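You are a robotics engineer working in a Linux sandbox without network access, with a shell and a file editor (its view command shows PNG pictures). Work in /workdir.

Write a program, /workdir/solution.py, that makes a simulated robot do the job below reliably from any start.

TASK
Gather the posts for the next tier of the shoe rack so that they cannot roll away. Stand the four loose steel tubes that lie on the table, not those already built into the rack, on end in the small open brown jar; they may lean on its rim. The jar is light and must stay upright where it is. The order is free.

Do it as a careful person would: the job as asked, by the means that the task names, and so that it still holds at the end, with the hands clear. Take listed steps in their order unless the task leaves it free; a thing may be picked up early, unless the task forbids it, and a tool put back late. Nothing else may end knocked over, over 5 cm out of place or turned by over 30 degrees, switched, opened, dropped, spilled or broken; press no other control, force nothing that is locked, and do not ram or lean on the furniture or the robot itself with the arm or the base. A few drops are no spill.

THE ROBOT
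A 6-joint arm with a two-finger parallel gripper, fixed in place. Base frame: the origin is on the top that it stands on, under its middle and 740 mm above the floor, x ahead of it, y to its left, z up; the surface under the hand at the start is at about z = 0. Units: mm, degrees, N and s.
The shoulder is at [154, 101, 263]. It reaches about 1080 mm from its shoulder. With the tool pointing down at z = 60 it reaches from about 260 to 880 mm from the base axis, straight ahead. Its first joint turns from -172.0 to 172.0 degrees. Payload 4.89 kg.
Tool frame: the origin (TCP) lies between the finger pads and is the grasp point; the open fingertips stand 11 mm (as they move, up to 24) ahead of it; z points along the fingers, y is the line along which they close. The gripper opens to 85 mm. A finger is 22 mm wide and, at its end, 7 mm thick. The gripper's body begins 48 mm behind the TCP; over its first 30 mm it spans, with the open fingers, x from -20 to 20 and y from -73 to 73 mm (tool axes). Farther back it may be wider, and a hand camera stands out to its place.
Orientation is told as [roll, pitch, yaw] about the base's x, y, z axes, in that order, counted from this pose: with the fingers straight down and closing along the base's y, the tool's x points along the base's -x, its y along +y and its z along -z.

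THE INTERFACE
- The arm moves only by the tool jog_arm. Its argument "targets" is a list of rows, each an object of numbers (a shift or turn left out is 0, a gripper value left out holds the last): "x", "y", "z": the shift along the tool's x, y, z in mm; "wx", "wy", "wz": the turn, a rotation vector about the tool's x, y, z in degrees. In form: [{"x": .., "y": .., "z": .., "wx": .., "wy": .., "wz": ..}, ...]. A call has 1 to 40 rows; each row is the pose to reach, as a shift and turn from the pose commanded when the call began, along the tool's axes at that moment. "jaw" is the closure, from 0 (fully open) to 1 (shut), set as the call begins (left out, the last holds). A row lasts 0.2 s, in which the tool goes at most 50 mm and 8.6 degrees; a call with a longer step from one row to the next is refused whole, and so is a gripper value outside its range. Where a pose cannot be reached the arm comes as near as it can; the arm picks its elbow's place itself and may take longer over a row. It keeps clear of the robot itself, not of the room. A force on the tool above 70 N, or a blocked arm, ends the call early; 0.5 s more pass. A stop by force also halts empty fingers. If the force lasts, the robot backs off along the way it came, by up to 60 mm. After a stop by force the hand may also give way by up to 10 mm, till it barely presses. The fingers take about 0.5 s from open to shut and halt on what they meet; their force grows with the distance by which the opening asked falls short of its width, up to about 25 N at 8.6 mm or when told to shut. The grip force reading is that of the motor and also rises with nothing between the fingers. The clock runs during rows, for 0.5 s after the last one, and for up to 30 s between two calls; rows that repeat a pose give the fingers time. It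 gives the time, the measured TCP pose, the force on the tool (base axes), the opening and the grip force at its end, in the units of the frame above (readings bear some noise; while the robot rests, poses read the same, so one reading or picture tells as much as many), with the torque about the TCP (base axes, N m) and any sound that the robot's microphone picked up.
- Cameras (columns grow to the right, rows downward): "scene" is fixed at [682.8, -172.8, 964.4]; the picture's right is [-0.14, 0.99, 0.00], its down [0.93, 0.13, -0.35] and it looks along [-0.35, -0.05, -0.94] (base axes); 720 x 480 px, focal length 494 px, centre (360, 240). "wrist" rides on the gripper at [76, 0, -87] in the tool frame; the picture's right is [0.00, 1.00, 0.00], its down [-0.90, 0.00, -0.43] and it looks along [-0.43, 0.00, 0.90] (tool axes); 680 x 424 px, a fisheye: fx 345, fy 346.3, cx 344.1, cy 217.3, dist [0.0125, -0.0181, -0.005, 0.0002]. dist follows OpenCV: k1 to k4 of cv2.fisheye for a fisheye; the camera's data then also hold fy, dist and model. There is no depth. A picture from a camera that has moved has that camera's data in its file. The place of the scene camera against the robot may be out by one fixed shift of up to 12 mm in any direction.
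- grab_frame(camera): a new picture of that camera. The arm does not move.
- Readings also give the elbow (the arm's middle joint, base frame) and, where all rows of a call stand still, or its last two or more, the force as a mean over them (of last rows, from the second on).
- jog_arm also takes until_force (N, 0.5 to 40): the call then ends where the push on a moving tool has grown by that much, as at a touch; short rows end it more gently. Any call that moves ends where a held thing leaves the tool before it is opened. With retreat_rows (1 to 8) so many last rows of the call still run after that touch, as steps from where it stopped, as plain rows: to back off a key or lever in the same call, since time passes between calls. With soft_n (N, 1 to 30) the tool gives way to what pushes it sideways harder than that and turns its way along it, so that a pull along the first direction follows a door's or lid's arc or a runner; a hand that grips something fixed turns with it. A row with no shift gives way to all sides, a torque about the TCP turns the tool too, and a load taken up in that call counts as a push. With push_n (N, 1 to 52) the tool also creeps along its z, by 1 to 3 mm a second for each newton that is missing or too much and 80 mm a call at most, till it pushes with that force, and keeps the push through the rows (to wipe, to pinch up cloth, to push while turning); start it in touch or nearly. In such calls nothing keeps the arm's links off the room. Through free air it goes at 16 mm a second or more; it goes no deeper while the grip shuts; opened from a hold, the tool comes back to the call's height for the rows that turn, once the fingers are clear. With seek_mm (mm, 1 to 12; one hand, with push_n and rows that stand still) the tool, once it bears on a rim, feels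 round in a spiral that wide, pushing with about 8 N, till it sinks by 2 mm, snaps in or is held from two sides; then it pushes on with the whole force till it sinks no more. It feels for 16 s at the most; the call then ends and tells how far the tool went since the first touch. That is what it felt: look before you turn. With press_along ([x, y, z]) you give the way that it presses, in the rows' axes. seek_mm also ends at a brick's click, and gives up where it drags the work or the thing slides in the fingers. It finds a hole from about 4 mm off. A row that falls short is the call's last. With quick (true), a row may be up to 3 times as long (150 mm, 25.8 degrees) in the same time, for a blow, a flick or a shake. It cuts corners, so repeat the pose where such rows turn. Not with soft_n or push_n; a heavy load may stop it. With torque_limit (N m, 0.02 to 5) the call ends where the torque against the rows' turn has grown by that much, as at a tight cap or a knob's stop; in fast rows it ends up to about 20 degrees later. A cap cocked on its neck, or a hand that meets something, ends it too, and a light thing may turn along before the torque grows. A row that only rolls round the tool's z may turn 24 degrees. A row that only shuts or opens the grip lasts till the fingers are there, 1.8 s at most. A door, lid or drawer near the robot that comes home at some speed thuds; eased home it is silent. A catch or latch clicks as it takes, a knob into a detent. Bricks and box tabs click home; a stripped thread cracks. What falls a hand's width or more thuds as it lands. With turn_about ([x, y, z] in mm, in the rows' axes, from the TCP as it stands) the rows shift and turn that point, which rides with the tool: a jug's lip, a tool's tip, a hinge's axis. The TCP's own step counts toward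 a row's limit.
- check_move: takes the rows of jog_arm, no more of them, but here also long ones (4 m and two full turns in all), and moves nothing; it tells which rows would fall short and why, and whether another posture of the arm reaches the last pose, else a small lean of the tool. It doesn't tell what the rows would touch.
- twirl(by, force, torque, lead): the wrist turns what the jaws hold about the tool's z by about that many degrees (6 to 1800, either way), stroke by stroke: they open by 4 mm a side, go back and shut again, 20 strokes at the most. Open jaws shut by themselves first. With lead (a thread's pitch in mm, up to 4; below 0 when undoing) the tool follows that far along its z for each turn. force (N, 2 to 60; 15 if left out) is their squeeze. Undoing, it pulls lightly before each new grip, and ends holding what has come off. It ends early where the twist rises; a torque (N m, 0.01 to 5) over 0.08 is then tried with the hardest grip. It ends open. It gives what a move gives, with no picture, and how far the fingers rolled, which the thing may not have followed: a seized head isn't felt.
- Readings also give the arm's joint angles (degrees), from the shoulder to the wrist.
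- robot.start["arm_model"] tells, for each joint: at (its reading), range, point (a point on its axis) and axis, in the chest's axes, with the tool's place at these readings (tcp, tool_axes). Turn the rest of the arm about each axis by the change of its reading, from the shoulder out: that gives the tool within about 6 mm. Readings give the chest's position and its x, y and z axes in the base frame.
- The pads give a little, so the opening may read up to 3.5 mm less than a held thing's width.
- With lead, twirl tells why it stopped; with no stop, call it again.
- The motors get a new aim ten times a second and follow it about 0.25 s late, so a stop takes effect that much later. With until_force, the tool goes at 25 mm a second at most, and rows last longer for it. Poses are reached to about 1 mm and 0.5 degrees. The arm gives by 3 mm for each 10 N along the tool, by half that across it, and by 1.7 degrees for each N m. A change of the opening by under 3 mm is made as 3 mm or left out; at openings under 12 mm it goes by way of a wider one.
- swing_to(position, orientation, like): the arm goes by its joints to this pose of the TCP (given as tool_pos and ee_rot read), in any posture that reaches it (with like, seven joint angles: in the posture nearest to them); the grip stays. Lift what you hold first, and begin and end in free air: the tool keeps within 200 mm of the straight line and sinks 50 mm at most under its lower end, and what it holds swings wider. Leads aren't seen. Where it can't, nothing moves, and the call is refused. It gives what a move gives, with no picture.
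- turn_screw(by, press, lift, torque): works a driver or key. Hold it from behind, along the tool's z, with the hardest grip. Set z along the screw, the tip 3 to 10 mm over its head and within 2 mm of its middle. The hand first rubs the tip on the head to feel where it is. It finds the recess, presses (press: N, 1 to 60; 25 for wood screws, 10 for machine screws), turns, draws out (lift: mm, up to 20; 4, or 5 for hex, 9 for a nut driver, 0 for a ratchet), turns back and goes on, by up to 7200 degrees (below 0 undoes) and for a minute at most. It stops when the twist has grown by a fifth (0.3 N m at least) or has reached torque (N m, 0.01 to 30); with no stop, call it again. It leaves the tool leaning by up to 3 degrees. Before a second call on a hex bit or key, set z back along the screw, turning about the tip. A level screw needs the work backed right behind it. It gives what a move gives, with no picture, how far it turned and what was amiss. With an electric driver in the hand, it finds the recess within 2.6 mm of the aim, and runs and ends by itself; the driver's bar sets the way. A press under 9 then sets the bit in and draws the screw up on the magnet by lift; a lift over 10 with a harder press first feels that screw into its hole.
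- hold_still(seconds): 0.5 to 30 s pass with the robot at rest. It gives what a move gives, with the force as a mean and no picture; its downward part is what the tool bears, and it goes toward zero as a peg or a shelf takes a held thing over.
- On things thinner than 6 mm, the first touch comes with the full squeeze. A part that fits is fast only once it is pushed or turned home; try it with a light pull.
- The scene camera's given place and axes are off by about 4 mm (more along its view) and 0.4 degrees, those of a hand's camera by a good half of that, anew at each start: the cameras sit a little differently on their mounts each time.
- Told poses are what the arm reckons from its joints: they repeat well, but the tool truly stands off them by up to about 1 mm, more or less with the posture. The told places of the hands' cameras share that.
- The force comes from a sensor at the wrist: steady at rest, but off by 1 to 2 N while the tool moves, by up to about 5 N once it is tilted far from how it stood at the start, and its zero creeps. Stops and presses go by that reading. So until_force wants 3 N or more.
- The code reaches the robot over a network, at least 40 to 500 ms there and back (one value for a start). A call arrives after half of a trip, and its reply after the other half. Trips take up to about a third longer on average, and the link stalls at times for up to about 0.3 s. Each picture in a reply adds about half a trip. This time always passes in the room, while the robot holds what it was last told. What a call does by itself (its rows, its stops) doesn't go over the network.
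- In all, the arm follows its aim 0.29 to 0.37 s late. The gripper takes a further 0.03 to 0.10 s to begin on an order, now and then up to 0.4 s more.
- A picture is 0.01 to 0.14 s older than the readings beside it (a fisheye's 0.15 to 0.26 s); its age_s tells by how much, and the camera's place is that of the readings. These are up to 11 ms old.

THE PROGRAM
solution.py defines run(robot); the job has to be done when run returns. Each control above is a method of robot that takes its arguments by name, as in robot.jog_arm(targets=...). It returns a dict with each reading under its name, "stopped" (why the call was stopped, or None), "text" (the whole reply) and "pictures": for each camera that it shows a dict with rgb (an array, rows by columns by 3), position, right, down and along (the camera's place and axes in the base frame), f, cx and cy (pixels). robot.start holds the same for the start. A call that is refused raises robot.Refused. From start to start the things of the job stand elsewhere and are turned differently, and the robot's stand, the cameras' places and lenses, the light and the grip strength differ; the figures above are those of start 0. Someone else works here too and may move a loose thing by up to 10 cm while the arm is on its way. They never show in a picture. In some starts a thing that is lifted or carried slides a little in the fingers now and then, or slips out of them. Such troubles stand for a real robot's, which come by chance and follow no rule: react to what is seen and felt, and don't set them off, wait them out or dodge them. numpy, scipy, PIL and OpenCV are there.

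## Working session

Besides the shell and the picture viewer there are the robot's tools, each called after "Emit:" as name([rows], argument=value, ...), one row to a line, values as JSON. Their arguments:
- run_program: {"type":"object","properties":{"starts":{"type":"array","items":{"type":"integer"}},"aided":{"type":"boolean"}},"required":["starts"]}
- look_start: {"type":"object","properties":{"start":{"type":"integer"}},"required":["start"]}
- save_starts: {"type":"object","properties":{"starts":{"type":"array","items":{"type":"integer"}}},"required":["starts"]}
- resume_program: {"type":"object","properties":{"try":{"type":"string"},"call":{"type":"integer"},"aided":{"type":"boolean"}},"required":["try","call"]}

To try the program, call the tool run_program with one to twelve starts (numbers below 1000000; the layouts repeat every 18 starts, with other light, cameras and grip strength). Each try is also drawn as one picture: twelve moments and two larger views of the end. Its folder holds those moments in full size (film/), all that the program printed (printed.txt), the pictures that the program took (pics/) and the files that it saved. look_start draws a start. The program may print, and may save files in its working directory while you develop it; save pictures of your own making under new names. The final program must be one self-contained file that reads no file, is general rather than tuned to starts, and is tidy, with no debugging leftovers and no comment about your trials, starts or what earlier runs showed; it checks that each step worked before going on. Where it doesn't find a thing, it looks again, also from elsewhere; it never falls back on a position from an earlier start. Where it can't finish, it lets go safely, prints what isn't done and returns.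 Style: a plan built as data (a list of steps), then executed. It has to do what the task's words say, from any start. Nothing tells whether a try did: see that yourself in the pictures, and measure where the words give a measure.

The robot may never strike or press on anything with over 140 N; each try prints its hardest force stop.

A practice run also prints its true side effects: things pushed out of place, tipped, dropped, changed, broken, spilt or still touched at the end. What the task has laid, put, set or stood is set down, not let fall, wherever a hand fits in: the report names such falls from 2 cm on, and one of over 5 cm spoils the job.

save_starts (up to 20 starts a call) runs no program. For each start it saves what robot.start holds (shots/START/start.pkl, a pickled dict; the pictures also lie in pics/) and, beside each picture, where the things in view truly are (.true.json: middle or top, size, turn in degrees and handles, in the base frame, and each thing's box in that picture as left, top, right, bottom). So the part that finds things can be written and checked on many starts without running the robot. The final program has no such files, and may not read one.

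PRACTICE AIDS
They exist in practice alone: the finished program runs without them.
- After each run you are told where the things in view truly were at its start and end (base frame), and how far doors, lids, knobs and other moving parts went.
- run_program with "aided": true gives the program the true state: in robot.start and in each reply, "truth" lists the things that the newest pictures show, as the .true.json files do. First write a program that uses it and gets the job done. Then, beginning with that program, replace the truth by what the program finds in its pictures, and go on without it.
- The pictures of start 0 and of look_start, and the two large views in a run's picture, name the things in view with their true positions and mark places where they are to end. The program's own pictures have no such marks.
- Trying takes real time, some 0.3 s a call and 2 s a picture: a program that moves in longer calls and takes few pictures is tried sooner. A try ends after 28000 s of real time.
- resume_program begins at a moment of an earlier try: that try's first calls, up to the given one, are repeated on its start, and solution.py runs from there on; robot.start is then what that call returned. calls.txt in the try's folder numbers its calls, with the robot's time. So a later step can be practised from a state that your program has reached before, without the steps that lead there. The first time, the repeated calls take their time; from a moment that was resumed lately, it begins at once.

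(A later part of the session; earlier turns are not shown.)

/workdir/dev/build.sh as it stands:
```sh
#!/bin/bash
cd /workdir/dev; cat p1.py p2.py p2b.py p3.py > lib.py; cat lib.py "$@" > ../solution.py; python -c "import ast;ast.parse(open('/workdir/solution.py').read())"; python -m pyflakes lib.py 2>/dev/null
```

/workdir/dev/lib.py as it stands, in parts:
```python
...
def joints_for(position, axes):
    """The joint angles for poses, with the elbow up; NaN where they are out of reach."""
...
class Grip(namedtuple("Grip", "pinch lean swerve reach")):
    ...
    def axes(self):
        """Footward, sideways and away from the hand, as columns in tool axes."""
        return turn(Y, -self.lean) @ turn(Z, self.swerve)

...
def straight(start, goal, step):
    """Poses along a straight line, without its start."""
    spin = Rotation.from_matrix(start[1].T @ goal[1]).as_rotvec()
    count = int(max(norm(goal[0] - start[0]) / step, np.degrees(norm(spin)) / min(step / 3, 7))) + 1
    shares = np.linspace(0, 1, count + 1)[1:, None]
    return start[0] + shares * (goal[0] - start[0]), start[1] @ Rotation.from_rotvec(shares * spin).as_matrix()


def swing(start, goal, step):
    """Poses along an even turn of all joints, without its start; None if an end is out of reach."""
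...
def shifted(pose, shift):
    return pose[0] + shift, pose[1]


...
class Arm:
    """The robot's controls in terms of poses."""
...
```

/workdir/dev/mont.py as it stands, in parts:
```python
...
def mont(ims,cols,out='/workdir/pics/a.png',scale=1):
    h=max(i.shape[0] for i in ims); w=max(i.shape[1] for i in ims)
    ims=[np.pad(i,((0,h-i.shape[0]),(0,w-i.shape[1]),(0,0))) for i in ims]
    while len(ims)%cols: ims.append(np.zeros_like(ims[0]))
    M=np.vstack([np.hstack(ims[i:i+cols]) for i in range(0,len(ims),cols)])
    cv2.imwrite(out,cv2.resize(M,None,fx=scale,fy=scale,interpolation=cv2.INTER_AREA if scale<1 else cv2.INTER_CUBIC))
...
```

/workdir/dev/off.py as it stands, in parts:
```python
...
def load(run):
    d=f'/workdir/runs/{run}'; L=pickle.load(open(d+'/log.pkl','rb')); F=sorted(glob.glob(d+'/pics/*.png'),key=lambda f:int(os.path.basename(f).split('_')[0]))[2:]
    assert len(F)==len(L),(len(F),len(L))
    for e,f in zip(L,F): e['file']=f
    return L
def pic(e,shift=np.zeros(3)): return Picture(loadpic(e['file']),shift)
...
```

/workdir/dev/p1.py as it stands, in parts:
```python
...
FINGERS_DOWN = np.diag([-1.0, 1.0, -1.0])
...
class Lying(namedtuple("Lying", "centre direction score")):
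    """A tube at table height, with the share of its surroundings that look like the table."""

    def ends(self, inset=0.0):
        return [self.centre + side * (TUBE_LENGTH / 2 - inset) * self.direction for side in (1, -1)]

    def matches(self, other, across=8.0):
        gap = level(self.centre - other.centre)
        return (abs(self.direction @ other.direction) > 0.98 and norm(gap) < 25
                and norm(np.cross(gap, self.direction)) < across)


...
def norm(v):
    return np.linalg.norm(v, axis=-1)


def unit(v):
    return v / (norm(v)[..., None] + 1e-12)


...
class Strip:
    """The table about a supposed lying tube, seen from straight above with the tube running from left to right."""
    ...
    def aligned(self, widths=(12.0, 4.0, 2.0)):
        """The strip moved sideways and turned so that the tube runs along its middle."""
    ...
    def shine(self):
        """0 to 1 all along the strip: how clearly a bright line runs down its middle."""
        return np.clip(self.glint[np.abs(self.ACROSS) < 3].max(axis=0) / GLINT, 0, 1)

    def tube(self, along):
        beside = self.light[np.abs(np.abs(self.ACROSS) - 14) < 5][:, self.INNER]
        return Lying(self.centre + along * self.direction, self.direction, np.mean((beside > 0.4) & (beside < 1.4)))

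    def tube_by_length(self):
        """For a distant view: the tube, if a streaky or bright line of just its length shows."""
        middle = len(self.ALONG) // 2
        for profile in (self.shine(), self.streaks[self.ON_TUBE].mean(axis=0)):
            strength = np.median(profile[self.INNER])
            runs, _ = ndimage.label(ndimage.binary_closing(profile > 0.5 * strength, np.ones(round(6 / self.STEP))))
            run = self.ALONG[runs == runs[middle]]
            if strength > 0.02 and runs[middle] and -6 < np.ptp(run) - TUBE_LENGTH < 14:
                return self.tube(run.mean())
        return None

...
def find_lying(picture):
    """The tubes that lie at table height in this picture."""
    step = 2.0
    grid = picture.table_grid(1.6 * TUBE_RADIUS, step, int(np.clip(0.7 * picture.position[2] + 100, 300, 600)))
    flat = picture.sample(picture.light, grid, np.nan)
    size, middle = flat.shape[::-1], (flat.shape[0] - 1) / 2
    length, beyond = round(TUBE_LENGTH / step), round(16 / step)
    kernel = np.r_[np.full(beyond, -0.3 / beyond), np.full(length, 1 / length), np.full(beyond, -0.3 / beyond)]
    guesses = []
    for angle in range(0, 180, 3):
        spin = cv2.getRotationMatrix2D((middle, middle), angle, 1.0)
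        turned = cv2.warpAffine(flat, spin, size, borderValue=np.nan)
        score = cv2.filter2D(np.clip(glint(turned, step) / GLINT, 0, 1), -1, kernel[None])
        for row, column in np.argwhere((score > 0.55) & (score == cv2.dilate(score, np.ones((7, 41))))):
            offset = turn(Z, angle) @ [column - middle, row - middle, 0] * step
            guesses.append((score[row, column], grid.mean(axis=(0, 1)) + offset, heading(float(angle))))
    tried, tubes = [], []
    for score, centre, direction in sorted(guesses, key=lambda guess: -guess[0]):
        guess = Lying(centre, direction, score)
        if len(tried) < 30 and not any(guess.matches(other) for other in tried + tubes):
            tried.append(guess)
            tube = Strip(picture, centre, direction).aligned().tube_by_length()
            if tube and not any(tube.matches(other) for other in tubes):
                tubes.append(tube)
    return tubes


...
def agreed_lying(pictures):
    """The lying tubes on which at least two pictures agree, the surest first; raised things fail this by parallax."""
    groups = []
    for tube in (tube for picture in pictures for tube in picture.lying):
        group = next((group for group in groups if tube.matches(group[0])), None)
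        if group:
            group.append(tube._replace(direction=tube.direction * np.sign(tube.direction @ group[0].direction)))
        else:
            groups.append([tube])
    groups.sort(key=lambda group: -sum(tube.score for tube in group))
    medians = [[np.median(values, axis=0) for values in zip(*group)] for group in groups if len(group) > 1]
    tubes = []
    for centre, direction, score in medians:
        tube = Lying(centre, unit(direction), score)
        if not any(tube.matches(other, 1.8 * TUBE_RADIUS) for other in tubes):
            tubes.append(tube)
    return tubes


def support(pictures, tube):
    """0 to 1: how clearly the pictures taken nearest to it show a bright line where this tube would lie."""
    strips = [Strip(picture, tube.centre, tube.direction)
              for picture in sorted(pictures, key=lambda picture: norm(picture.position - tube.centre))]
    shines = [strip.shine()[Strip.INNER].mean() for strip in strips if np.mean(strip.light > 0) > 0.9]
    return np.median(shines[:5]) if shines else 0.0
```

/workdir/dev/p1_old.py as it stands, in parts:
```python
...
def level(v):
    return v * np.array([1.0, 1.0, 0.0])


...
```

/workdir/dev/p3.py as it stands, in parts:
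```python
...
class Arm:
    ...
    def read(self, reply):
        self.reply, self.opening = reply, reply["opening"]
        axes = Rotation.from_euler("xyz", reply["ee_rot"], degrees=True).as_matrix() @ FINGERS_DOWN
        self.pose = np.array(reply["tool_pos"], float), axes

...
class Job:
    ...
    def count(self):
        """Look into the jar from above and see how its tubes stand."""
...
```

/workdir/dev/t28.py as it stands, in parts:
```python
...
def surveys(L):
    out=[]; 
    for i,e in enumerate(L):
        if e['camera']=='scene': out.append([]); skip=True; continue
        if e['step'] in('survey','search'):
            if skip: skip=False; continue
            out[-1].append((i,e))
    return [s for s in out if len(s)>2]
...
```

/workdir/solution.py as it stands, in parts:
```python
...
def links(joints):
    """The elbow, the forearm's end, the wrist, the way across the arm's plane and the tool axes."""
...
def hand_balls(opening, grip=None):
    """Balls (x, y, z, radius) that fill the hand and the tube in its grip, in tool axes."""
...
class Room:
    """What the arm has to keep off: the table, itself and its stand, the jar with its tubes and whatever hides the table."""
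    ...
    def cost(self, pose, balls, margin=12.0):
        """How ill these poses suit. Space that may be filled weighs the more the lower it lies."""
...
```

```bash
cd /workdir/dev; cat > t29.py <<'E'
from off import *
for run,t0,t1 in (('015_start137',730,830),('015_start130',700,790)):
    L=load(run)
    for e in L:
        if t0<e['time']<t1: print(run,e['step'],e['camera'],round(e['time']),e['pose'][0],joints_for(*e['pose']))
E
python t29.py
```

```text
015_start137 survey scene 739 [498.6 254.  393.6] [ -6.7 -11.7 120.7 116.3  45.5 100.5]
015_start137 survey wrist 739 [498.6 254.  393.6] [ -6.7 -11.7 120.7 116.3  45.5 100.5]
015_start137 survey wrist 747 [531.  110.3 327.2] [-17.2   6.9 101.   81.4  62.8  53.6]
015_start137 survey wrist 759 [353.3 337.2 332.2] [  42.7   -6.4  117.3  117.5  110.6 -108.6]
015_start137 survey wrist 762 [467.6 310.4 494. ] [  28.3   -5.5   93.7  102.4  102.9 -138.5]
015_start137 survey wrist 767 [ 49.7 542.5 330.9] [  88.4    5.8  109.   126.9  116.5 -142.6]
015_start137 survey wrist 771 [413.6 578.9 336.2] [  52.9   22.3   83.6  115.3  106.1 -144.6]
015_start137 survey wrist 774 [163.6 532.9 330.4] [  75.3    5.2  109.3  127.3  114.1 -139.3]
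015_start137 survey wrist 778 [ 57.5 379.5 326.6] [ 88.8  -4.9 114.9  96.2 120.7 -55.9]
015_start137 survey wrist 783 [177.8 279.8 329.9] [ 53.8 -16.2 119.4  87.3 105.3 -34.6]
015_start137 survey scene 792 [177.8 279.8 329.9] [ 53.8 -16.2 119.4  87.3 105.3 -34.6]
015_start137 survey wrist 792 [177.8 279.8 329.9] [ 53.8 -16.2 119.4  87.3 105.3 -34.6]
015_start137 survey scene 807 [177.8 279.8 329.9] [ 53.8 -16.2 119.4  87.3 105.3 -34.6]
015_start137 survey wrist 807 [177.8 279.8 329.9] [ 53.8 -16.2 119.4  87.3 105.3 -34.6]
015_start137 survey scene 820 [177.8 279.8 329.9] [ 53.8 -16.2 119.4  87.3 105.3 -34.6]
015_start137 survey wrist 820 [177.8 279.8 329.9] [ 53.8 -16.2 119.4  87.3 105.3 -34.6]
015_start130 survey scene 707 [ 554.6 -175.9  460.1] [-50.4  -0.6  92.4  81.7  56.2  97.4]
015_start130 survey wrist 707 [ 554.6 -175.9  460.1] [-50.4  -0.6  92.4  81.7  56.2  97.4]
015_start130 survey wrist 715 [ 312.6 -415.4  325.6] [-87.    8.   99.1  81.4  66.5  43.1]
015_start130 survey wrist 723 [595.7 -53.1 325.7] [-10.2  21.7  81.2  78.2 112.3 -34.1]
015_start130 survey wrist 726 [ 483.8 -182.8  330.2] [-27.5   3.1 105.5  99.9 114.6 -70.2]
015_start130 survey wrist 728 [ 679.1 -182.4  327.7] [-18.3  30.3  70.1  86.3 117.8 -77. ]
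015_start130 survey wrist 732 [352.9   2.4 329. ] [ -0.5 -23.8 130.6 103.8 122.3 -73. ]
015_start130 survey wrist 744 [ 207.  -211.5  326.2] [-126.   -48.7  135.7   65.2   63.1   48.5]
015_start130 survey wrist 746 [ 200.6 -232.1  390.5] [-114.6  -34.5  121.1   63.    68.    38.8]
015_start130 survey scene 756 [ 200.8 -233.6  521. ] [-114.2  -30.2   99.8   46.    68.1   38.9]
015_start130 survey wrist 756 [ 200.8 -233.6  521. ] [-114.2  -30.2   99.8   46.    68.1   38.9]
015_start130 survey wrist 769 [596.9 -60.7 326.7] [-13.   23.7  77.3  73.2 107.5 -22.3]
015_start130 survey wrist 771 [ 481.8 -183.3  329.4] [-27.6   2.8 106.  100.4 114.6 -70.6]
015_start130 survey wrist 774 [ 673.6 -182.9  328.5] [-18.4  29.5  71.2  86.8 118.2 -77.3]
015_start130 survey wrist 778 [349.3   4.4 327.1] [ -0.3 -24.3 131.  103.6 122.  -72.3]
015_start130 survey wrist 781 [ 239.9 -180.2  332.3] [ -69.6  -55.3  144.4  113.1   96.7 -144.2]
015_start130 survey wrist 785 [ 583.4 -402.3  327.4] [-45.4  44.6  42.9  56.7 100.5 -29.5]
015_start130 survey wrist 785 [ 583.4 -402.3  327.4] [-45.4  44.6  42.9  56.7 100.5 -29.5]
```

```bash
cd /workdir/runs; awk '$2>770 && $2<812' 015_start137/calls.txt | tr '\n' ';'; echo; cd ../dev; cat > t30.py <<'E'
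from off import *
L=load('015_start137')
E=[e for e in L if 780<e['time']<808 ]
mont([cv2.imread(e['file']) for e in E if e['camera']=='scene'][:1]+[cv2.imread('/workdir/runs/015_start137/film/'+sorted(os.listdir('/workdir/runs/015_start137/film'))[-1])],2)
print(sorted(os.listdir('/workdir/runs/015_start137/film')))
E
python t30.py; python - <<'E'
import pickle,glob
s=pickle.load(open(sorted(glob.glob('/workdir/shots/*/start.pkl'))[0],'rb'))
print(s['arm_model']); print(s['text'])
E
```

```text
310 771.0 s jog_arm;311 771.2 s grab_frame;312 774.4 s jog_arm;313 774.7 s grab_frame;314 778.3 s jog_arm;315 778.5 s grab_frame;316 781.7 s jog_arm;317 782.8 s jog_arm;318 783.0 s grab_frame;319 785.2 s jog_arm;320 786.2 s jog_arm;321 787.3 s jog_arm;322 788.4 s jog_arm;323 789.6 s jog_arm;324 790.6 s jog_arm;325 792.3 s hold_still;326 792.6 s grab_frame;327 792.9 s grab_frame;328 797.2 s jog_arm;329 798.3 s jog_arm;330 799.4 s jog_arm;331 800.4 s jog_arm;332 801.5 s jog_arm;333 802.5 s jog_arm;334 803.9 s jog_arm;335 805.0 s jog_arm;336 806.7 s hold_still;337 806.9 s grab_frame;338 807.2 s grab_frame;339 811.1 s jog_arm;
['00_0s.png', '01_37s.png', '02_90s.png', '03_146s.png', '04_218s.png', '05_300s.png', '06_410s.png', '07_578s.png', '08_739s.png', '09_821s.png', '10_863s.png', '11_905s.png']
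{'at': [-42.73, -6.5, 0.0, 113.03, 106.55, 90.04, -42.75], 'range': [[-170.0, 170.0], [-95.0, 112.0], [0.0, 0.0], [2.0, 164.0], [-66.0, 273.0], [-170.0, 170.0], [-175.0, 175.0]], 'point': [[60.0, 0.0, 0.0], [153.6, 101.4, 0.0], [153.6, 101.4, 0.0], [29.4, 37.8, 422.3], [305.5, -217.2, 310.8], [391.6, -123.9, 310.8], [465.1, -191.9, 210.8]], 'axis': [[0.0, 0.0, 1.0], [0.6786, 0.7345, 0.0], [0.0, 0.0, 0.0], [0.6786, 0.7345, 0.0], [-0.6786, -0.7345, 0.0], [-0.7345, 0.6786, -0.0004], [-0.0002, -0.0008, -1.0]], 'slides': [False, False, False, False, False, False, False], 'tcp': [465.0, -192.0, 68.8], 'tool_axes': [[-1.0, -0.0002, 0.0002], [-0.0002, 1.0, -0.0008], [-0.0002, -0.0008, -1.0]]}
time: 0.0
tool_pos: [465.0, -191.8, 331.8]
ee_rot: [0.0, 0.0, 0.0]
contact_force: [0.0, 0.0, 0.0]
wrist_torque: [0.0, 0.0, 0.0]
opening: 85.1
gripper_force: 0.1
joint angles: [-42.7, -6.5, 0.0, 113.0, 106.6, 90.0, -42.7]
elbow: [29.0, 37.9, 685.0]
chest position: [0.1, 0.0, 263.0]
chest axes: [[1.0, 0.0004, 0.0], [-0.0004, 1.0, 0.0], [0.0, 0.0, 1.0]]
```

View /workdir/pics/a.png

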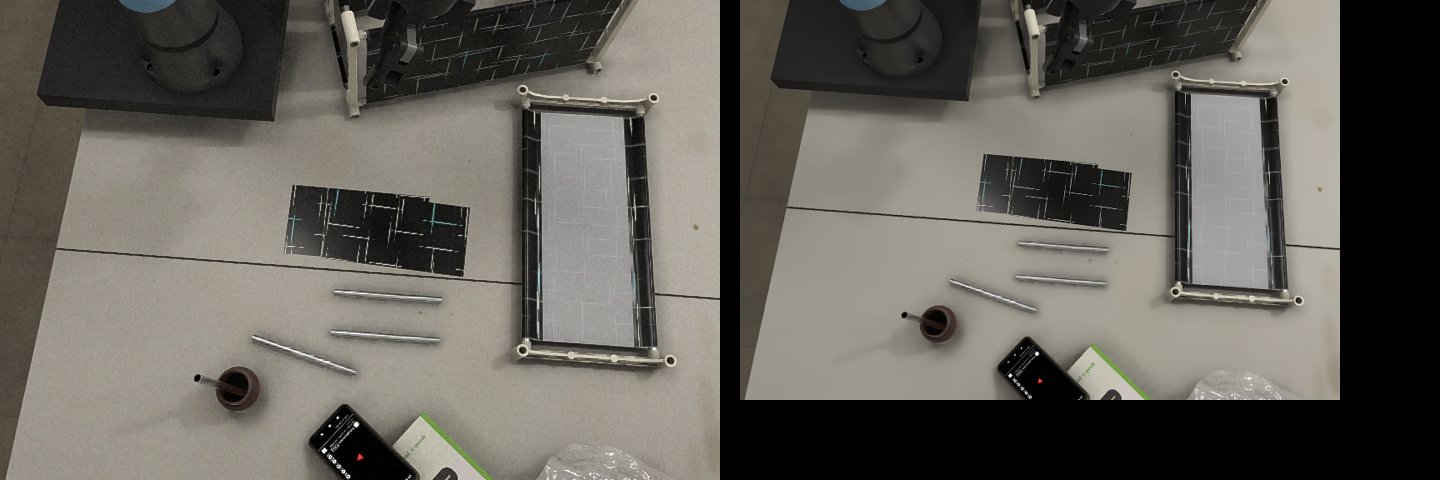

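```bash
cd /workdir/dev; cat > e5.py <<'E'

def run(robot):
    np.set_printoptions(precision=1, suppress=True, legacy='1.25')
    r=robot.hold_still(seconds=0.5); print(r['text']); robot.start.update({k:r[k] for k in r if k!='pictures'})
    arm=Arm(robot); p,R=arm.pose
    def chk(name,pos,axes):
        spins=Rotation.from_matrix(R.T@axes).as_rotvec(degrees=True); rows=np.hstack([(pos-p)@R,spins]).tolist()
        t=robot.check_move(targets=[dict(zip(("x","y","z","wx","wy","wz"),row)) for row in rows])
        print(name,joints_for(pos[0],axes[0]),joints_for(pos[-1],axes[-1]),t['text'][:420])
    for name,d in (('up',Z),('x',X),('y',Y),('-y',-Y)):
        chk(name,*straight(arm.pose,shifted(arm.pose,100*d),20))
    home=(np.array([500.,130,400]),FINGERS_DOWN)
    path=swing(arm.pose,home,42); chk('swing',*path)
E
./build.sh e5.py
```

```text
(no output)
```

Emit:
resume_program(try="015_start137", call=324)

```text
start 137: the program ran to its end; ended at 793 s after 6 calls; force stops 0; side effects: tube was dropped, not set down; tube was dropped, not set down; picture: runs/016_start137/film.png
truly, at the start (base frame, mm): loose steel tube middle [390.0, 319.0, 5.0], turned 0.0 degrees; brown jar middle [542.0, 123.0, 40.0], turned 158.0 degrees; loose steel tube middle [450.0, 319.0, 5.0], turned 0.0 degrees; loose steel tube middle [510.0, 319.0, 5.0], turned 0.0 degrees; loose steel tube middle [600.0, 129.0, 5.0], turned 0.0 degrees; rack shelf middle [24.0, 436.0, 110.0], turned -74.0 degrees; inner tier steel tube middle [-115.0, 606.0, 211.0], turned -74.0 degrees; inner tier steel tube middle [-2.0, 217.0, 211.0], turned -74.0 degrees; panel sleeve middle [-119.0, 605.0, 211.0], turned -74.0 degrees; panel sleeve middle [-6.0, 216.0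, 211.0], turned -74.0 degrees; rack shelf middle [257.0, 609.0, 23.0], turned 0.0 degrees; flat side panel middle [289.0, 326.0, 1.0], its own corners [[227.0, 222.0, 1.0], [338.0, 215.0, 1.0], [351.0, 430.0, 0.0], [240.0, 437.0, 0.0]], 100% lying open; inner tier side panel middle [-119.0, 605.0, 110.0], its own corners [[-65.0, 620.0, 18.0], [-173.0, 589.0, 18.0], [-173.0, 589.0, 202.0], [-65.0, 620.0, 202.0]], 5% lying open; inner tier side panel middle [-6.0, 216.0, 110.0], its own corners [[-60.0, 200.0, 18.0], [48.0, 232.0, 18.0], [48.0, 232.0, 202.0], [-60.0, 200.0, 202.0]], 5% lying open; rack shelf middle [-141.0, 388.0, 110.0], turned -74.0 degrees; flat side panel middle [281.0, 265.0, 0.0], its own corners [[223.0, 158.0, 0.0], [335.0, 157.0, 0.0], [339.0, 371.0, 0.0], [227.0, 373.0, 0.0]], 100% lying open
truly, at the end (base frame, mm): loose steel tube middle [390.0, 319.0, 5.0], turned 0.0 degrees; brown jar middle [543.0, 122.0, 40.0], turned 158.0 degrees; loose steel tube middle [450.0, 319.0, 5.0], turned 0.0 degrees; loose steel tube middle [486.0, 204.0, 5.0], turned -14.0 degrees; loose steel tube middle [543.0, 108.0, 83.0], turned -174.0 degrees; inner tier steel tube middle [-2.0, 217.0, 211.0], turned -74.0 degrees; panel sleeve middle [-6.0, 216.0, 211.0], turned -74.0 degrees; inner tier side panel middle [-6.0, 216.0, 110.0], its own corners [[-60.0, 200.0, 18.0], [48.0, 232.0, 18.0], [48.0, 232.0, 202.0], [-60.0, 200.0, 202.0]], 5% lying open; rack shelf middle [24.0, 436.0, 110.0], turned -74.0 degrees; flat side panel middle [281.0, 265.0, 0.0], its own corners [[223.0, 158.0, 0.0], [335.0, 157.0, 0.0], [339.0, 371.0, 0.0], [227.0, 373.0, 0.0]], 100% lying open; flat side panel middle [289.0, 326.0, 1.0], its own corners [[227.0, 222.0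, 1.0], [338.0, 215.0, 1.0], [351.0, 430.0, 0.0], [240.0, 437.0, 0.0]], 100% lying open; panel sleeve middle [-6.0, 216.0, 8.0], turned -74.0 degrees; middle tier steel tube middle [-167.0, 169.0, 211.0], turned -74.0 degrees; panel sleeve middle [-171.0, 168.0, 211.0], turned -74.0 degrees; rack shelf middle [-141.0, 388.0, 110.0], turned -74.0 degrees; middle tier side panel middle [-171.0, 168.0, 110.0], its own corners [[-225.0, 152.0, 18.0], [-117.0, 184.0, 18.0], [-117.0, 184.0, 202.0], [-225.0, 152.0, 202.0]], 6% lying open
truly, parts that move: carton lid turns from 0 (shut) to 170 (open) degrees: -0 at the start, -0 to -0 on the way, -0 at the end; drill chuck turns from 0 (shut) to 360 (open) degrees: -0 at the start, -0 to -0 on the way, -0 at the end; battery catch turns from 0 (shut) to 14 (open) degrees: -0 at the start, -0 to -0 on the way, -0 at the end
time: 791.8
tool_pos: [177.9, 279.9, 330.0]
ee_rot: [-3.3, 21.7, 89.9]
contact_force: [-0.5, 0.0, 0.6]
mean force: [-0.21, -0.03, 0.73]
wrist_torque: [0.0, -0.03, 0.05]
opening: 85.2
gripper_force: 0.1
joint angles: [53.8, -16.2, 0.0, 119.3, 87.3, 105.3, -34.5]
elbow: [-15.8, -90.9, 670.9]
chest position: [0.0, -0.0, 262.9]
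chest axes: [[1.0, 0.0, 0.0], [0.0, 1.0, 0.0], [0.0, 0.0, 1.0]]
up [ 53.8 -16.7 117.2  84.6 105.3 -34.6] [ 53.8 -17.6 105.6  72.1 105.3 -34.6] would fall short: row 1, 2, 3, 4, 5, 6 (row 1: the arm would meet the robot's body; short by 17.0 mm and 0.0 degrees; no clear posture reaches the last pose from here; it does with the tool turned by [-11.0, -10.0, 3.0] degrees about the base axes)
x [ 51.3 -15.2 118.9  88.4 106.  -37.1] [ 42.5 -10.2 115.7  92.9 108.1 -46. ] every row is in reach
y [ 55.3 -13.6 117.4  87.5 104.9 -33.1] [ 61.3  -1.6 106.8  87.5 103.1 -27.2] every row is in reach
-y [ 52.2 -18.8 121.2  86.9 105.7 -36.2] [ 41.2 -33.  129.4  84.2 108.4 -47.4] would fall short: row 1, 2, 3, 4, 5, 6 (row 1: the arm would meet the robot's body; short by 17.0 mm and 0.0 degrees; no clear posture reaches the last pose from here; it does with the tool turned by [11.0, 10.0, -3.0] degrees about the base axes)
swing [ 50.  -15.5 118.2  87.9 104.2 -32.2] [ -0.5  -6.9 103.2  96.3  90.   -0.5] every row is in reach
```

```bash
cd /workdir/dev; grep -n "POST\|stand =" ../runs/015_start137/solution.py | head; cat > t30.py <<'E'
from off import *
L=load('015_start137')
e=[e for e in L if 782<e['time']<784][0]
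j=joints_for(*e['pose']); print(j,links(j)[:3])
r=Room(); r.distance=np.full(Room.SHAPE,500.); print(r.cost(e['pose'],hand_balls(85)))
E
python t30.py; ls ../shots | head -50
```

```text
357:PLINTH, POST, POST_RADIUS = np.array([[-130.0, -212.0, 0.0], [165.0, 135.0, 100.0]]), np.array([-80.0, -165.0, 0.0]), 42.0
525:        stand = np.minimum(norm(centres - np.clip(centres, *PLINTH)) - 10, norm(level(centres) - POST) - POST_RADIUS)
[ 53.8 -16.2 119.4  87.3 105.3 -34.6] (array([-10. , -95.6, 671.1]), array([215.4, 212.4, 581.8]), array([164. , 369.2, 554.4]))
1000.0
0
1
10
11
12
13
14
15
16
17
18
19
2
20
21
22
23
24
25
26
27
28
29
3
30
31
32
33
34
35
36
37
4
5
6
7
8
9
```

```bash
cd /workdir/dev; cp p1.py p1_b.py; cp p2.py p2_b.py; cp p3.py p3_b.py; python - <<'E'
import re
def sub(f,a,b):
    s=open(f).read(); assert s.count(a)==1,(f,a,s.count(a)); open(f,'w').write(s.replace(a,b))
# --- p1
sub('p1.py','''    """A tube at table height, with the share of its surroundings that look like the table."""
''','''    """A tube at table height; its score (0 to 1) tells how plainly it lies on the bare table."""
''')
sub('p1.py','''    def tube(self, along):
        beside = self.light[np.abs(np.abs(self.ACROSS) - 14) < 5][:, self.INNER]
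        return Lying(self.centre + along * self.direction, self.direction, np.mean((beside > 0.4) & (beside < 1.4)))
''','''    def tube(self, along, trust=1.0):
        beside = self.light[np.abs(np.abs(self.ACROSS) - 14) < 5][:, self.INNER]
        score = trust * np.mean((beside > 0.4) & (beside < 1.4))
        return Lying(self.centre + along * self.direction, self.direction, score)
''')
sub('p1.py','''        """For a distant view: the tube, if a streaky or bright line of just its length shows."""
        middle = len(self.ALONG) // 2
        for profile in (self.shine(), self.streaks[self.ON_TUBE].mean(axis=0)):
''','''        """For a distant view: the tube, if a streaky line, or at least a bright one, of just its length shows."""
        middle = len(self.ALONG) // 2
        for profile, trust in ((self.streaks[self.ON_TUBE].mean(axis=0), 1.0), (self.shine(), 0.5)):
''')
sub('p1.py','return self.tube(run.mean())','return self.tube(run.mean(), trust)')
sub('p1.py','''    medians = [[np.median(values, axis=0) for values in zip(*group)] for group in groups if len(group) > 1]
    tubes = []
    for centre, direction, score in medians:
        tube = Lying(centre, unit(direction), score)
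''','''    tubes = []
    for centres, directions, scores in (zip(*group) for group in groups if len(group) > 1):
        tube = Lying(np.median(centres, axis=0), unit(np.median(directions, axis=0)), sorted(scores)[-2])
''')
sub('p1.py','''    """0 to 1: how clearly the pictures taken nearest to it show a bright line where this tube would lie."""''','''    """How clearly the nearest pictures show a bright line where this tube would lie: 0 to 1, NaN if none covers it."""''')
sub('p1.py','return np.median(shines[:5]) if shines else 0.0','return np.median(shines[:5]) if shines else np.nan')
E
./build.sh; cat > t31.py <<'E'
from off import *
from multiprocessing import Pool
from t28 import surveys
def work(run):
    cv2.setNumThreads(1)
    L=load(run); first=None; R=[]
    for n,s in enumerate(surveys(L)):
        nxt=next((e for e in L[s[-1][0]:] if e['step']=='approach'),None)
        if nxt is None: continue
        E=[e for k,(i,e) in enumerate(s) if k==0 or norm(e['pose'][0]-s[k-1][1]['pose'][0])>5]
        PS=[pic(e,nxt['shift']) for e in E]; first=first or PS; old=[Lying(*t) for t in nxt['lying']]
        T=agreed_lying(PS)
        for k,t in enumerate(T): R.append((run,n,k,t.centre[:2].round().astype(int).tolist(),sum(any(t.matches(o) for o in p.lying) for p in PS),len(PS),round(t.score,2),round(support(PS,t),2),round(support(first,t),2),any(t.matches(o) for o in old)))
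        for o in old:
            if not any(t.matches(o) for t in T): R.append((run,n,-1,o.centre[:2].round().astype(int).tolist(),0,len(PS),round(o.score,2),round(support(PS,o),2),round(support(first,o),2),'LOST'))
    return R
if __name__=='__main__':
    runs=[os.path.basename(d) for d in sorted(glob.glob('/workdir/runs/01[1345]_*'))]
    R=sum(Pool(2).map(work,runs,1),[]); pickle.dump(R,open('/tmp/r.pkl','wb'))
    good=[r for r in R if r[9] is True and r[6]>.95 and r[7]>.9 and r[4]>2]
    print(len(good),'plain')
    for r in R:
        if r not in good and (r[9] is not False or r[6]>.6 or (r[7]>.4 and not r[8]>.6*r[7])): print(*r)
    print('other false',sum(r[9] is False for r in R))
E
time python t31.py
```

```text
252 plain
011_start110 0 3 [553, -298] 3 7 1.0 0.85 0.85 True
011_start111 0 3 [537, -16] 2 6 1.0 1.0 1.0 True
013_start116 0 4 [506, 83] 3 8 0.66 1.0 1.0 False
013_start117 0 3 [437, 693] 3 7 1.0 0.83 0.83 True
013_start121 1 1 [680, 161] 2 8 0.33 0.72 0.39 False
013_start121 1 2 [792, 140] 2 8 0.35 0.78 0.06 False
013_start122 0 4 [-16, 942] 3 10 0.84 0.08 0.08 False
013_start123 0 3 [536, -14] 3 8 0.94 0.59 0.59 True
014_start124 0 4 [407, 5] 2 6 0.63 0.03 0.03 False
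014_start126 0 5 [774, 134] 2 11 0.81 0.05 0.05 False
014_start128 0 4 [545, 49] 5 9 0.62 0.97 0.97 False
014_start128 1 2 [552, -296] 2 8 1.0 0.6 0.96 True
014_start128 1 3 [670, 164] 2 8 0.62 0.68 0.66 False
014_start128 1 4 [777, 133] 2 8 0.43 0.93 0.09 False
014_start129 0 4 [668, 163] 3 12 0.65 0.72 0.72 False
014_start129 1 3 [536, 40] 4 11 0.71 1.0 0.91 False
014_start129 1 4 [785, 141] 2 11 0.39 1.0 0.05 False
015_start130 1 3 [382, -449] 2 8 1.0 0.84 0.07 True
015_start130 2 3 [360, -465] 2 6 0.88 0.71 0.03 True
015_start130 4 2 [537, -14] 2 8 1.0 0.92 1.0 True
015_start131 1 3 [494, -188] 4 9 0.84 1.0 0.02 True
015_start131 1 4 [759, 181] 3 9 0.96 1.0 0.65 False
015_start131 2 3 [318, 28] 2 8 0.14 1.0 0.03 True
015_start131 3 2 [320, 26] 5 8 0.33 1.0 0.02 True
015_start131 4 2 [320, 27] 3 5 0.39 1.0 0.02 False
015_start131 4 -1 [768, 207] 0 5 0.88 0.12 0.09 LOST
015_start131 5 0 [500, 19] 3 5 1.0 0.89 1.0 True
015_start131 5 1 [460, -101] 2 5 0.94 0.22 0.25 True
015_start131 5 2 [765, 200] 2 5 0.64 0.1 0.03 True
015_start131 5 3 [736, 297] 2 5 0.31 0.6 0.07 False
015_start131 6 1 [321, 27] 7 11 0.32 1.0 0.03 True
015_start131 6 3 [634, 201] 2 11 0.57 0.65 0.0 False
015_start131 7 2 [321, 27] 5 8 0.32 1.0 0.03 True
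015_start131 8 1 [1117, -248] 2 8 0.82 0.05 0.48 False
015_start131 8 2 [634, 200] 2 8 0.58 0.66 0.15 False
015_start131 9 1 [735, 152] 3 7 0.92 0.23 0.72 False
015_start131 9 3 [732, 304] 2 7 0.55 0.7 0.0 False
015_start132 2 3 [569, -128] 5 8 0.5 1.0 0.01 False
015_start132 2 -1 [551, -400] 0 8 0.88 0.93 0.94 LOST
015_start132 3 2 [569, -129] 3 9 0.96 0.9 0.01 True
015_start132 4 -1 [594, 15] 0 7 0.96 0.65 0.0 LOST
015_start132 5 1 [480, 7] 2 6 1.0 0.95 0.01 True
015_start132 6 1 [479, 9] 2 7 1.0 0.85 0.0 True
015_start132 7 0 [453, 50] 3 6 1.0 0.84 0.01 True
015_start133 2 3 [457, -457] 2 8 0.5 0.7 0.04 True
015_start133 3 2 [556, -184] 2 8 0.99 0.85 0.07 True
015_start133 3 3 [786, 148] 2 8 0.86 0.0 0.03 False
015_start133 4 2 [413, -455] 2 8 0.98 0.96 0.01 True
015_start133 5 2 [417, -453] 3 7 0.5 1.0 0.01 True
015_start133 8 0 [451, -384] 2 6 0.95 0.52 0.01 True
015_start135 0 3 [436, 692] 2 7 0.5 0.79 0.79 True
015_start135 1 3 [299, 531] 4 10 0.5 0.99 0.02 True
015_start135 5 3 [234, 520] 6 8 0.73 1.0 0.04 True
015_start135 6 3 [232, 521] 6 7 0.65 1.0 0.04 True
015_start135 7 1 [240, 764] 5 7 1.0 0.82 1.0 True
015_start135 7 2 [197, 722] 5 7 1.0 0.76 1.0 True
015_start135 7 3 [231, 521] 6 7 0.72 1.0 0.04 True
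015_start135 9 -1 [-52, 348] 0 23 0.48 0.04 0.25 LOST
015_start135 10 2 [-52, 347] 2 12 0.2 0.13 0.25 True
015_start135 11 2 [13, 944] 2 28 0.5 0.84 0.04 False
015_start135 11 -1 [-246, 607] 0 28 0.98 0.16 nan LOST
015_start135 12 0 [348, 506] 3 8 1.0 0.73 0.01 True
015_start135 12 1 [-18, 816] 2 8 0.55 0.64 0.13 True
015_start135 13 -1 [132, 649] 0 8 0.89 0.44 0.45 LOST
015_start137 0 -1 [599, 130] 0 10 1.0 0.54 0.54 LOST
015_start137 3 4 [349, 349] 2 8 0.74 0.87 0.82 False
015_start137 4 0 [509, 298] 8 8 1.0 0.9 0.29 True
015_start137 4 3 [453, 615] 3 8 0.75 1.0 0.0 False
015_start137 4 4 [350, 353] 2 8 0.79 0.93 0.92 False
other false 81
real	6m2.200s
user	11m26.716s
sys	0m3.030s
```

```bash
cd /workdir/dev; sed -n '/^def glint/,/^def agreed_jar/p' p1_old.py; cat > t32.py <<'E'
from off import *
from t28 import surveys
def strips(run,n,xy):
    L=load(run); s=surveys(L)[n]; nxt=next(e for e in L[s[-1][0]:] if e['step']=='approach')
    E=[e for k,(i,e) in enumerate(s) if k==0 or norm(e['pose'][0]-s[k-1][1]['pose'][0])>5]
    t=min([Lying(*t) for t in nxt['lying']],key=lambda t:norm(t.centre[:2]-xy)); ims=[]
    for e in E:
        p=pic(e,nxt['shift']); S=Strip(p,t.centre,t.direction).aligned(); r=S.tube_by_length(); d=[o for o in p.lying if o.matches(t)]
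        im=cv2.cvtColor(np.clip(np.nan_to_num(S.light)*150,0,255).astype(np.uint8),cv2.COLOR_GRAY2BGR)
        cv2.putText(im,f"{norm(level(p.position-t.centre)):.0f} {'-' if r is None else round(r.score,2)} {'-' if not d else round(d[0].score,2)}",(2,14),0,.45,(0,0,255),1); ims.append(im)
    return ims
if __name__=='__main__':
    mont(strips('015_start137',0,[599,130])+strips('015_start135',0,[436,692])+strips('011_start111',0,[537,-16]),3)
E
python t32.py
```

```text
def glint(image, step):
    """0 to 1: how far each pixel lies on a level bright line between two darker ones, a tube's width apart."""
    smooth = cv2.GaussianBlur(image, (0, 0), sigmaX=3.5 / step, sigmaY=1.0 / step)
    near, far = round(4 / step), round(6 / step)
    flanks = [np.minimum(np.roll(smooth, side * near, axis=0), np.roll(smooth, side * far, axis=0))
              for side in (1, -1)]
    return np.nan_to_num(smooth - np.maximum(*flanks))


def fit_lying(picture, centre, direction):
    """The lying tube near a guess, or None if the picture shows none of the right length there."""
    step = 0.5
    along, across = np.arange(-125, 125.1, step), np.arange(-26, 26.1, step)
    inside = np.abs(along) < TUBE_LENGTH / 2 - 12
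    centre = level(centre) + TUBE_RADIUS * Z
    for width in (12.0, 4.0, 2.0):
        side = np.cross(Z, direction)
        patch = picture.sample(picture.light, centre + along[:, None] * direction + across[:, None, None] * side, np.nan)
        smooth = cv2.GaussianBlur(np.log(patch + 0.1), (0, 0), sigmaX=1.0 / step, sigmaY=0.5 / step)
        rough = np.nan_to_num(np.abs(np.gradient(smooth, step, axis=0)))
        ridge = ndimage.correlate1d(np.sqrt(rough), np.interp(np.abs(across), *TUBE_STREAKS), axis=0)
        ridge += 6 * np.clip(glint(patch, step), 0, 0.3)
        offsets, slopes = np.meshgrid(np.arange(-width, width + 0.1, step), np.linspace(-1, 1, 17) * width / 130)
        rows = (offsets.reshape(-1, 1) + slopes.reshape(-1, 1) * along[inside] - across[0]) / step
        best = np.argmax(ridge[np.rint(rows).astype(int), np.flatnonzero(inside)].mean(axis=1))
        centre = centre + offsets.ravel()[best] * side
        direction = unit(direction + slopes.ravel()[best] * side)
    streaks = rough[np.abs(across) < TUBE_RADIUS].mean(axis=0)
    strength = np.median(streaks[inside])
    beside = patch[np.abs(np.abs(across) - 14) < 5][:, inside]
    for share in (0.5, 0.35, 0.25):
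        runs, _ = ndimage.label(ndimage.binary_closing(streaks > share * strength, np.ones(round(6 / step))))
        run = along[runs == runs[len(along) // 2]]
        if strength > 0.02 and runs[len(along) // 2] and -6 < np.ptp(run) - TUBE_LENGTH < 14:
            return Lying(centre + run.mean() * direction, direction, np.mean((beside > 0.4) & (beside < 1.4)))
    return None


def find_lying(picture):
    """The tubes that lie at table height in this picture."""
    step = 2.0
    grid = picture.table_grid(1.6 * TUBE_RADIUS, step, int(np.clip(0.7 * picture.position[2] + 100, 300, 600)))
    flat = picture.sample(picture.light, grid, np.nan)
    size, middle = flat.shape[::-1], (flat.shape[0] - 1) / 2
    length, beyond = round(TUBE_LENGTH / step), round(16 / step)
    kernel = np.r_[np.full(beyond, -0.3 / beyond), np.full(length, 1 / length), np.full(beyond, -0.3 / beyond)]
    guesses = []
    for angle in range(0, 180, 3):
        spin = cv2.getRotationMatrix2D((middle, middle), angle, 1.0)
        turned = cv2.warpAffine(flat, spin, size, borderValue=np.nan)
        score = cv2.filter2D(np.clip(glint(turned, step) / 0.08, 0, 1), -1, kernel[None])
        for row, column in np.argwhere((score > 0.55) & (score == cv2.dilate(score, np.ones((7, 41))))):
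            offset = turn(Z, angle) @ [column - middle, row - middle, 0] * step
            guesses.append((score[row, column], grid.mean(axis=(0, 1)) + offset, heading(float(angle))))
    tried, tubes = [], []
    for score, centre, direction in sorted(guesses, key=lambda guess: -guess[0]):
        guess = Lying(centre, direction, score)
        if len(tried) < 30 and not any(guess.matches(other) for other in tried + tubes):
            tried.append(guess)
            tube = fit_lying(picture, centre, direction)
            if tube and not any(tube.matches(other) for other in tubes):
                tubes.append(tube)
    return tubes


def agreed_jar(pictures):
```

View /workdir/pics/a.png

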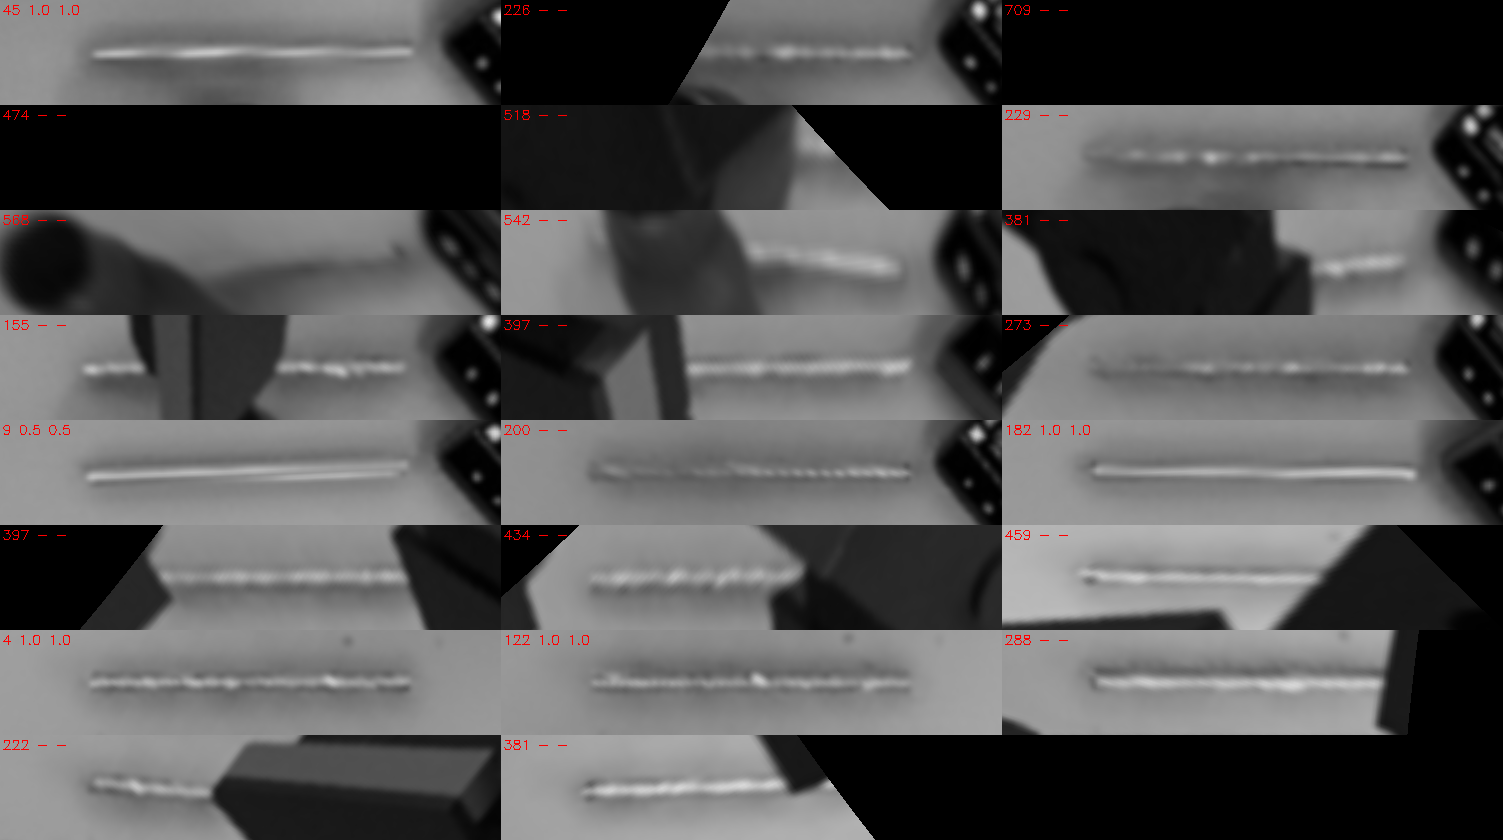

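```bash
cd /workdir/dev; cat > ed.py <<'E'
def sub(f,a,b):
    s=open(f).read(); assert s.count(a)==1,(f,a,s.count(a)); open(f,'w').write(s.replace(a,b))
E
python - <<'E'
from ed import sub
sub('p1.py','''        middle = len(self.ALONG) // 2
        for profile, trust in ((self.streaks[self.ON_TUBE].mean(axis=0), 1.0), (self.shine(), 0.5)):
            strength = np.median(profile[self.INNER])
            runs, _ = ndimage.label(ndimage.binary_closing(profile > 0.5 * strength, np.ones(round(6 / self.STEP))))
''','''        streaks, middle = self.streaks[self.ON_TUBE].mean(axis=0), len(self.ALONG) // 2
        for profile, share, trust in [(streaks, share, 1.0) for share in (0.5, 0.35, 0.25)] + [(self.shine(), 0.5, 0.5)]:
            strength = np.median(profile[self.INNER])
            runs, _ = ndimage.label(ndimage.binary_closing(profile > share * strength, np.ones(round(6 / self.STEP))))
''')
E
./build.sh; time python t31.py
```

```text
256 plain
011_start110 0 3 [553, -298] 3 7 1.0 0.85 0.85 True
011_start111 0 3 [537, -16] 2 6 1.0 1.0 1.0 True
013_start116 0 4 [506, 83] 3 8 0.66 1.0 1.0 False
013_start117 0 3 [437, 693] 3 7 1.0 0.83 0.83 True
013_start118 0 4 [817, -92] 2 7 0.61 0.76 0.76 False
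013_start121 1 1 [680, 161] 2 8 0.33 0.72 0.39 False
013_start121 1 2 [792, 140] 2 8 0.35 0.78 0.06 False
013_start122 0 4 [-16, 942] 3 10 0.84 0.08 0.08 False
013_start123 0 3 [536, -14] 3 8 0.94 0.59 0.59 True
013_start123 0 5 [679, 131] 2 8 0.69 0.02 0.02 False
014_start124 0 4 [407, 5] 2 6 0.63 0.03 0.03 False
014_start126 0 5 [774, 134] 2 11 0.81 0.05 0.05 False
014_start127 0 4 [463, 578] 3 10 0.99 0.87 0.87 False
014_start128 0 4 [545, 49] 5 9 0.62 0.97 0.97 False
014_start128 0 5 [780, 127] 2 9 0.9 0.97 0.97 False
014_start128 1 2 [552, -296] 2 8 1.0 0.6 0.96 True
014_start128 1 3 [776, 128] 3 8 0.65 0.28 0.26 False
014_start128 1 4 [670, 164] 2 8 0.62 0.68 0.66 False
014_start129 0 4 [668, 163] 3 12 0.65 0.72 0.72 False
014_start129 1 3 [536, 40] 4 11 0.71 1.0 0.91 False
014_start129 1 4 [785, 141] 2 11 0.39 1.0 0.05 False
015_start130 1 3 [381, -449] 3 8 1.0 0.84 0.07 True
015_start130 2 3 [360, -465] 2 6 0.88 0.71 0.03 True
015_start131 1 3 [494, -188] 4 9 0.84 1.0 0.02 True
015_start131 1 5 [751, 173] 3 9 0.98 0.99 0.65 False
015_start131 2 3 [319, 28] 4 8 0.35 1.0 0.02 True
015_start131 2 4 [1115, -42] 2 8 0.47 0.56 0.1 False
015_start131 3 2 [771, 198] 2 8 0.88 0.4 0.19 False
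015_start131 3 4 [320, 26] 5 8 0.33 1.0 0.03 True
015_start131 4 2 [320, 27] 3 5 0.39 1.0 0.02 False
015_start131 4 -1 [768, 207] 0 5 0.88 0.12 0.09 LOST
015_start131 5 0 [500, 19] 3 5 1.0 0.89 1.0 True
015_start131 5 1 [768, 207] 3 5 0.87 0.16 0.09 True
015_start131 5 2 [460, -101] 2 5 0.94 0.22 0.25 True
015_start131 5 3 [735, 171] 2 5 0.7 0.07 0.07 False
015_start131 5 4 [736, 297] 2 5 0.31 0.6 0.07 False
015_start131 6 1 [321, 28] 8 11 0.41 1.0 0.03 True
015_start131 6 2 [743, 178] 2 11 0.85 0.43 0.05 False
015_start131 6 4 [634, 201] 2 11 0.57 0.65 0.0 False
015_start131 7 2 [321, 27] 5 8 0.32 1.0 0.03 True
015_start131 7 3 [634, 200] 2 8 0.57 0.72 0.21 False
015_start131 8 1 [1117, -248] 2 8 0.82 0.05 0.48 False
015_start131 8 2 [634, 200] 2 8 0.58 0.66 0.15 False
015_start131 9 1 [735, 152] 3 7 0.92 0.23 0.72 False
015_start131 9 3 [638, 198] 2 7 0.6 0.68 0.02 False
015_start131 9 4 [732, 304] 2 7 0.55 0.7 0.0 False
015_start132 2 3 [569, -128] 5 8 0.5 1.0 0.01 False
015_start132 2 4 [552, -387] 3 8 0.41 1.0 0.99 True
015_start132 3 2 [569, -129] 3 9 0.96 0.9 0.01 True
015_start132 4 2 [594, 15] 2 7 0.91 0.65 0.0 True
015_start132 6 1 [479, 9] 4 7 1.0 0.85 0.0 True
015_start132 7 0 [453, 50] 3 6 1.0 0.84 0.01 True
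015_start133 2 3 [457, -459] 2 8 1.0 0.69 0.04 True
015_start133 3 2 [556, -182] 3 8 0.99 0.85 0.06 True
015_start133 3 3 [786, 148] 3 8 0.86 0.0 0.03 False
015_start133 4 2 [413, -455] 2 8 0.98 0.96 0.01 True
015_start133 8 0 [451, -384] 2 6 0.95 0.52 0.01 True
015_start135 0 3 [435, 693] 3 7 1.0 0.79 0.79 True
015_start135 5 3 [234, 520] 7 8 0.73 1.0 0.04 True
015_start135 6 3 [232, 521] 6 7 0.65 1.0 0.04 True
015_start135 7 1 [240, 764] 5 7 1.0 0.82 1.0 True
015_start135 7 2 [197, 722] 5 7 1.0 0.76 1.0 True
015_start135 7 3 [231, 521] 6 7 0.72 1.0 0.04 True
015_start135 9 -1 [-52, 348] 0 23 0.48 0.04 0.25 LOST
015_start135 10 2 [-52, 347] 2 12 0.2 0.13 0.25 True
015_start135 11 2 [-246, 607] 2 28 0.98 0.16 nan True
015_start135 11 3 [13, 944] 2 28 0.5 0.84 0.04 False
015_start135 12 0 [348, 506] 3 8 1.0 0.73 0.01 True
015_start135 12 1 [-18, 816] 2 8 0.55 0.64 0.13 True
015_start135 13 -1 [132, 649] 0 8 0.89 0.44 0.45 LOST
015_start137 0 3 [599, 131] 2 10 1.0 0.54 0.54 True
015_start137 3 4 [349, 349] 2 8 0.74 0.87 0.82 False
015_start137 4 2 [509, 298] 8 8 1.0 0.9 0.29 True
015_start137 4 3 [453, 615] 3 8 0.75 1.0 0.0 False
015_start137 4 4 [350, 353] 2 8 0.79 0.93 0.92 False
other false 99
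real	6m11.509s
user	11m37.557s
sys	0m3.837s
```

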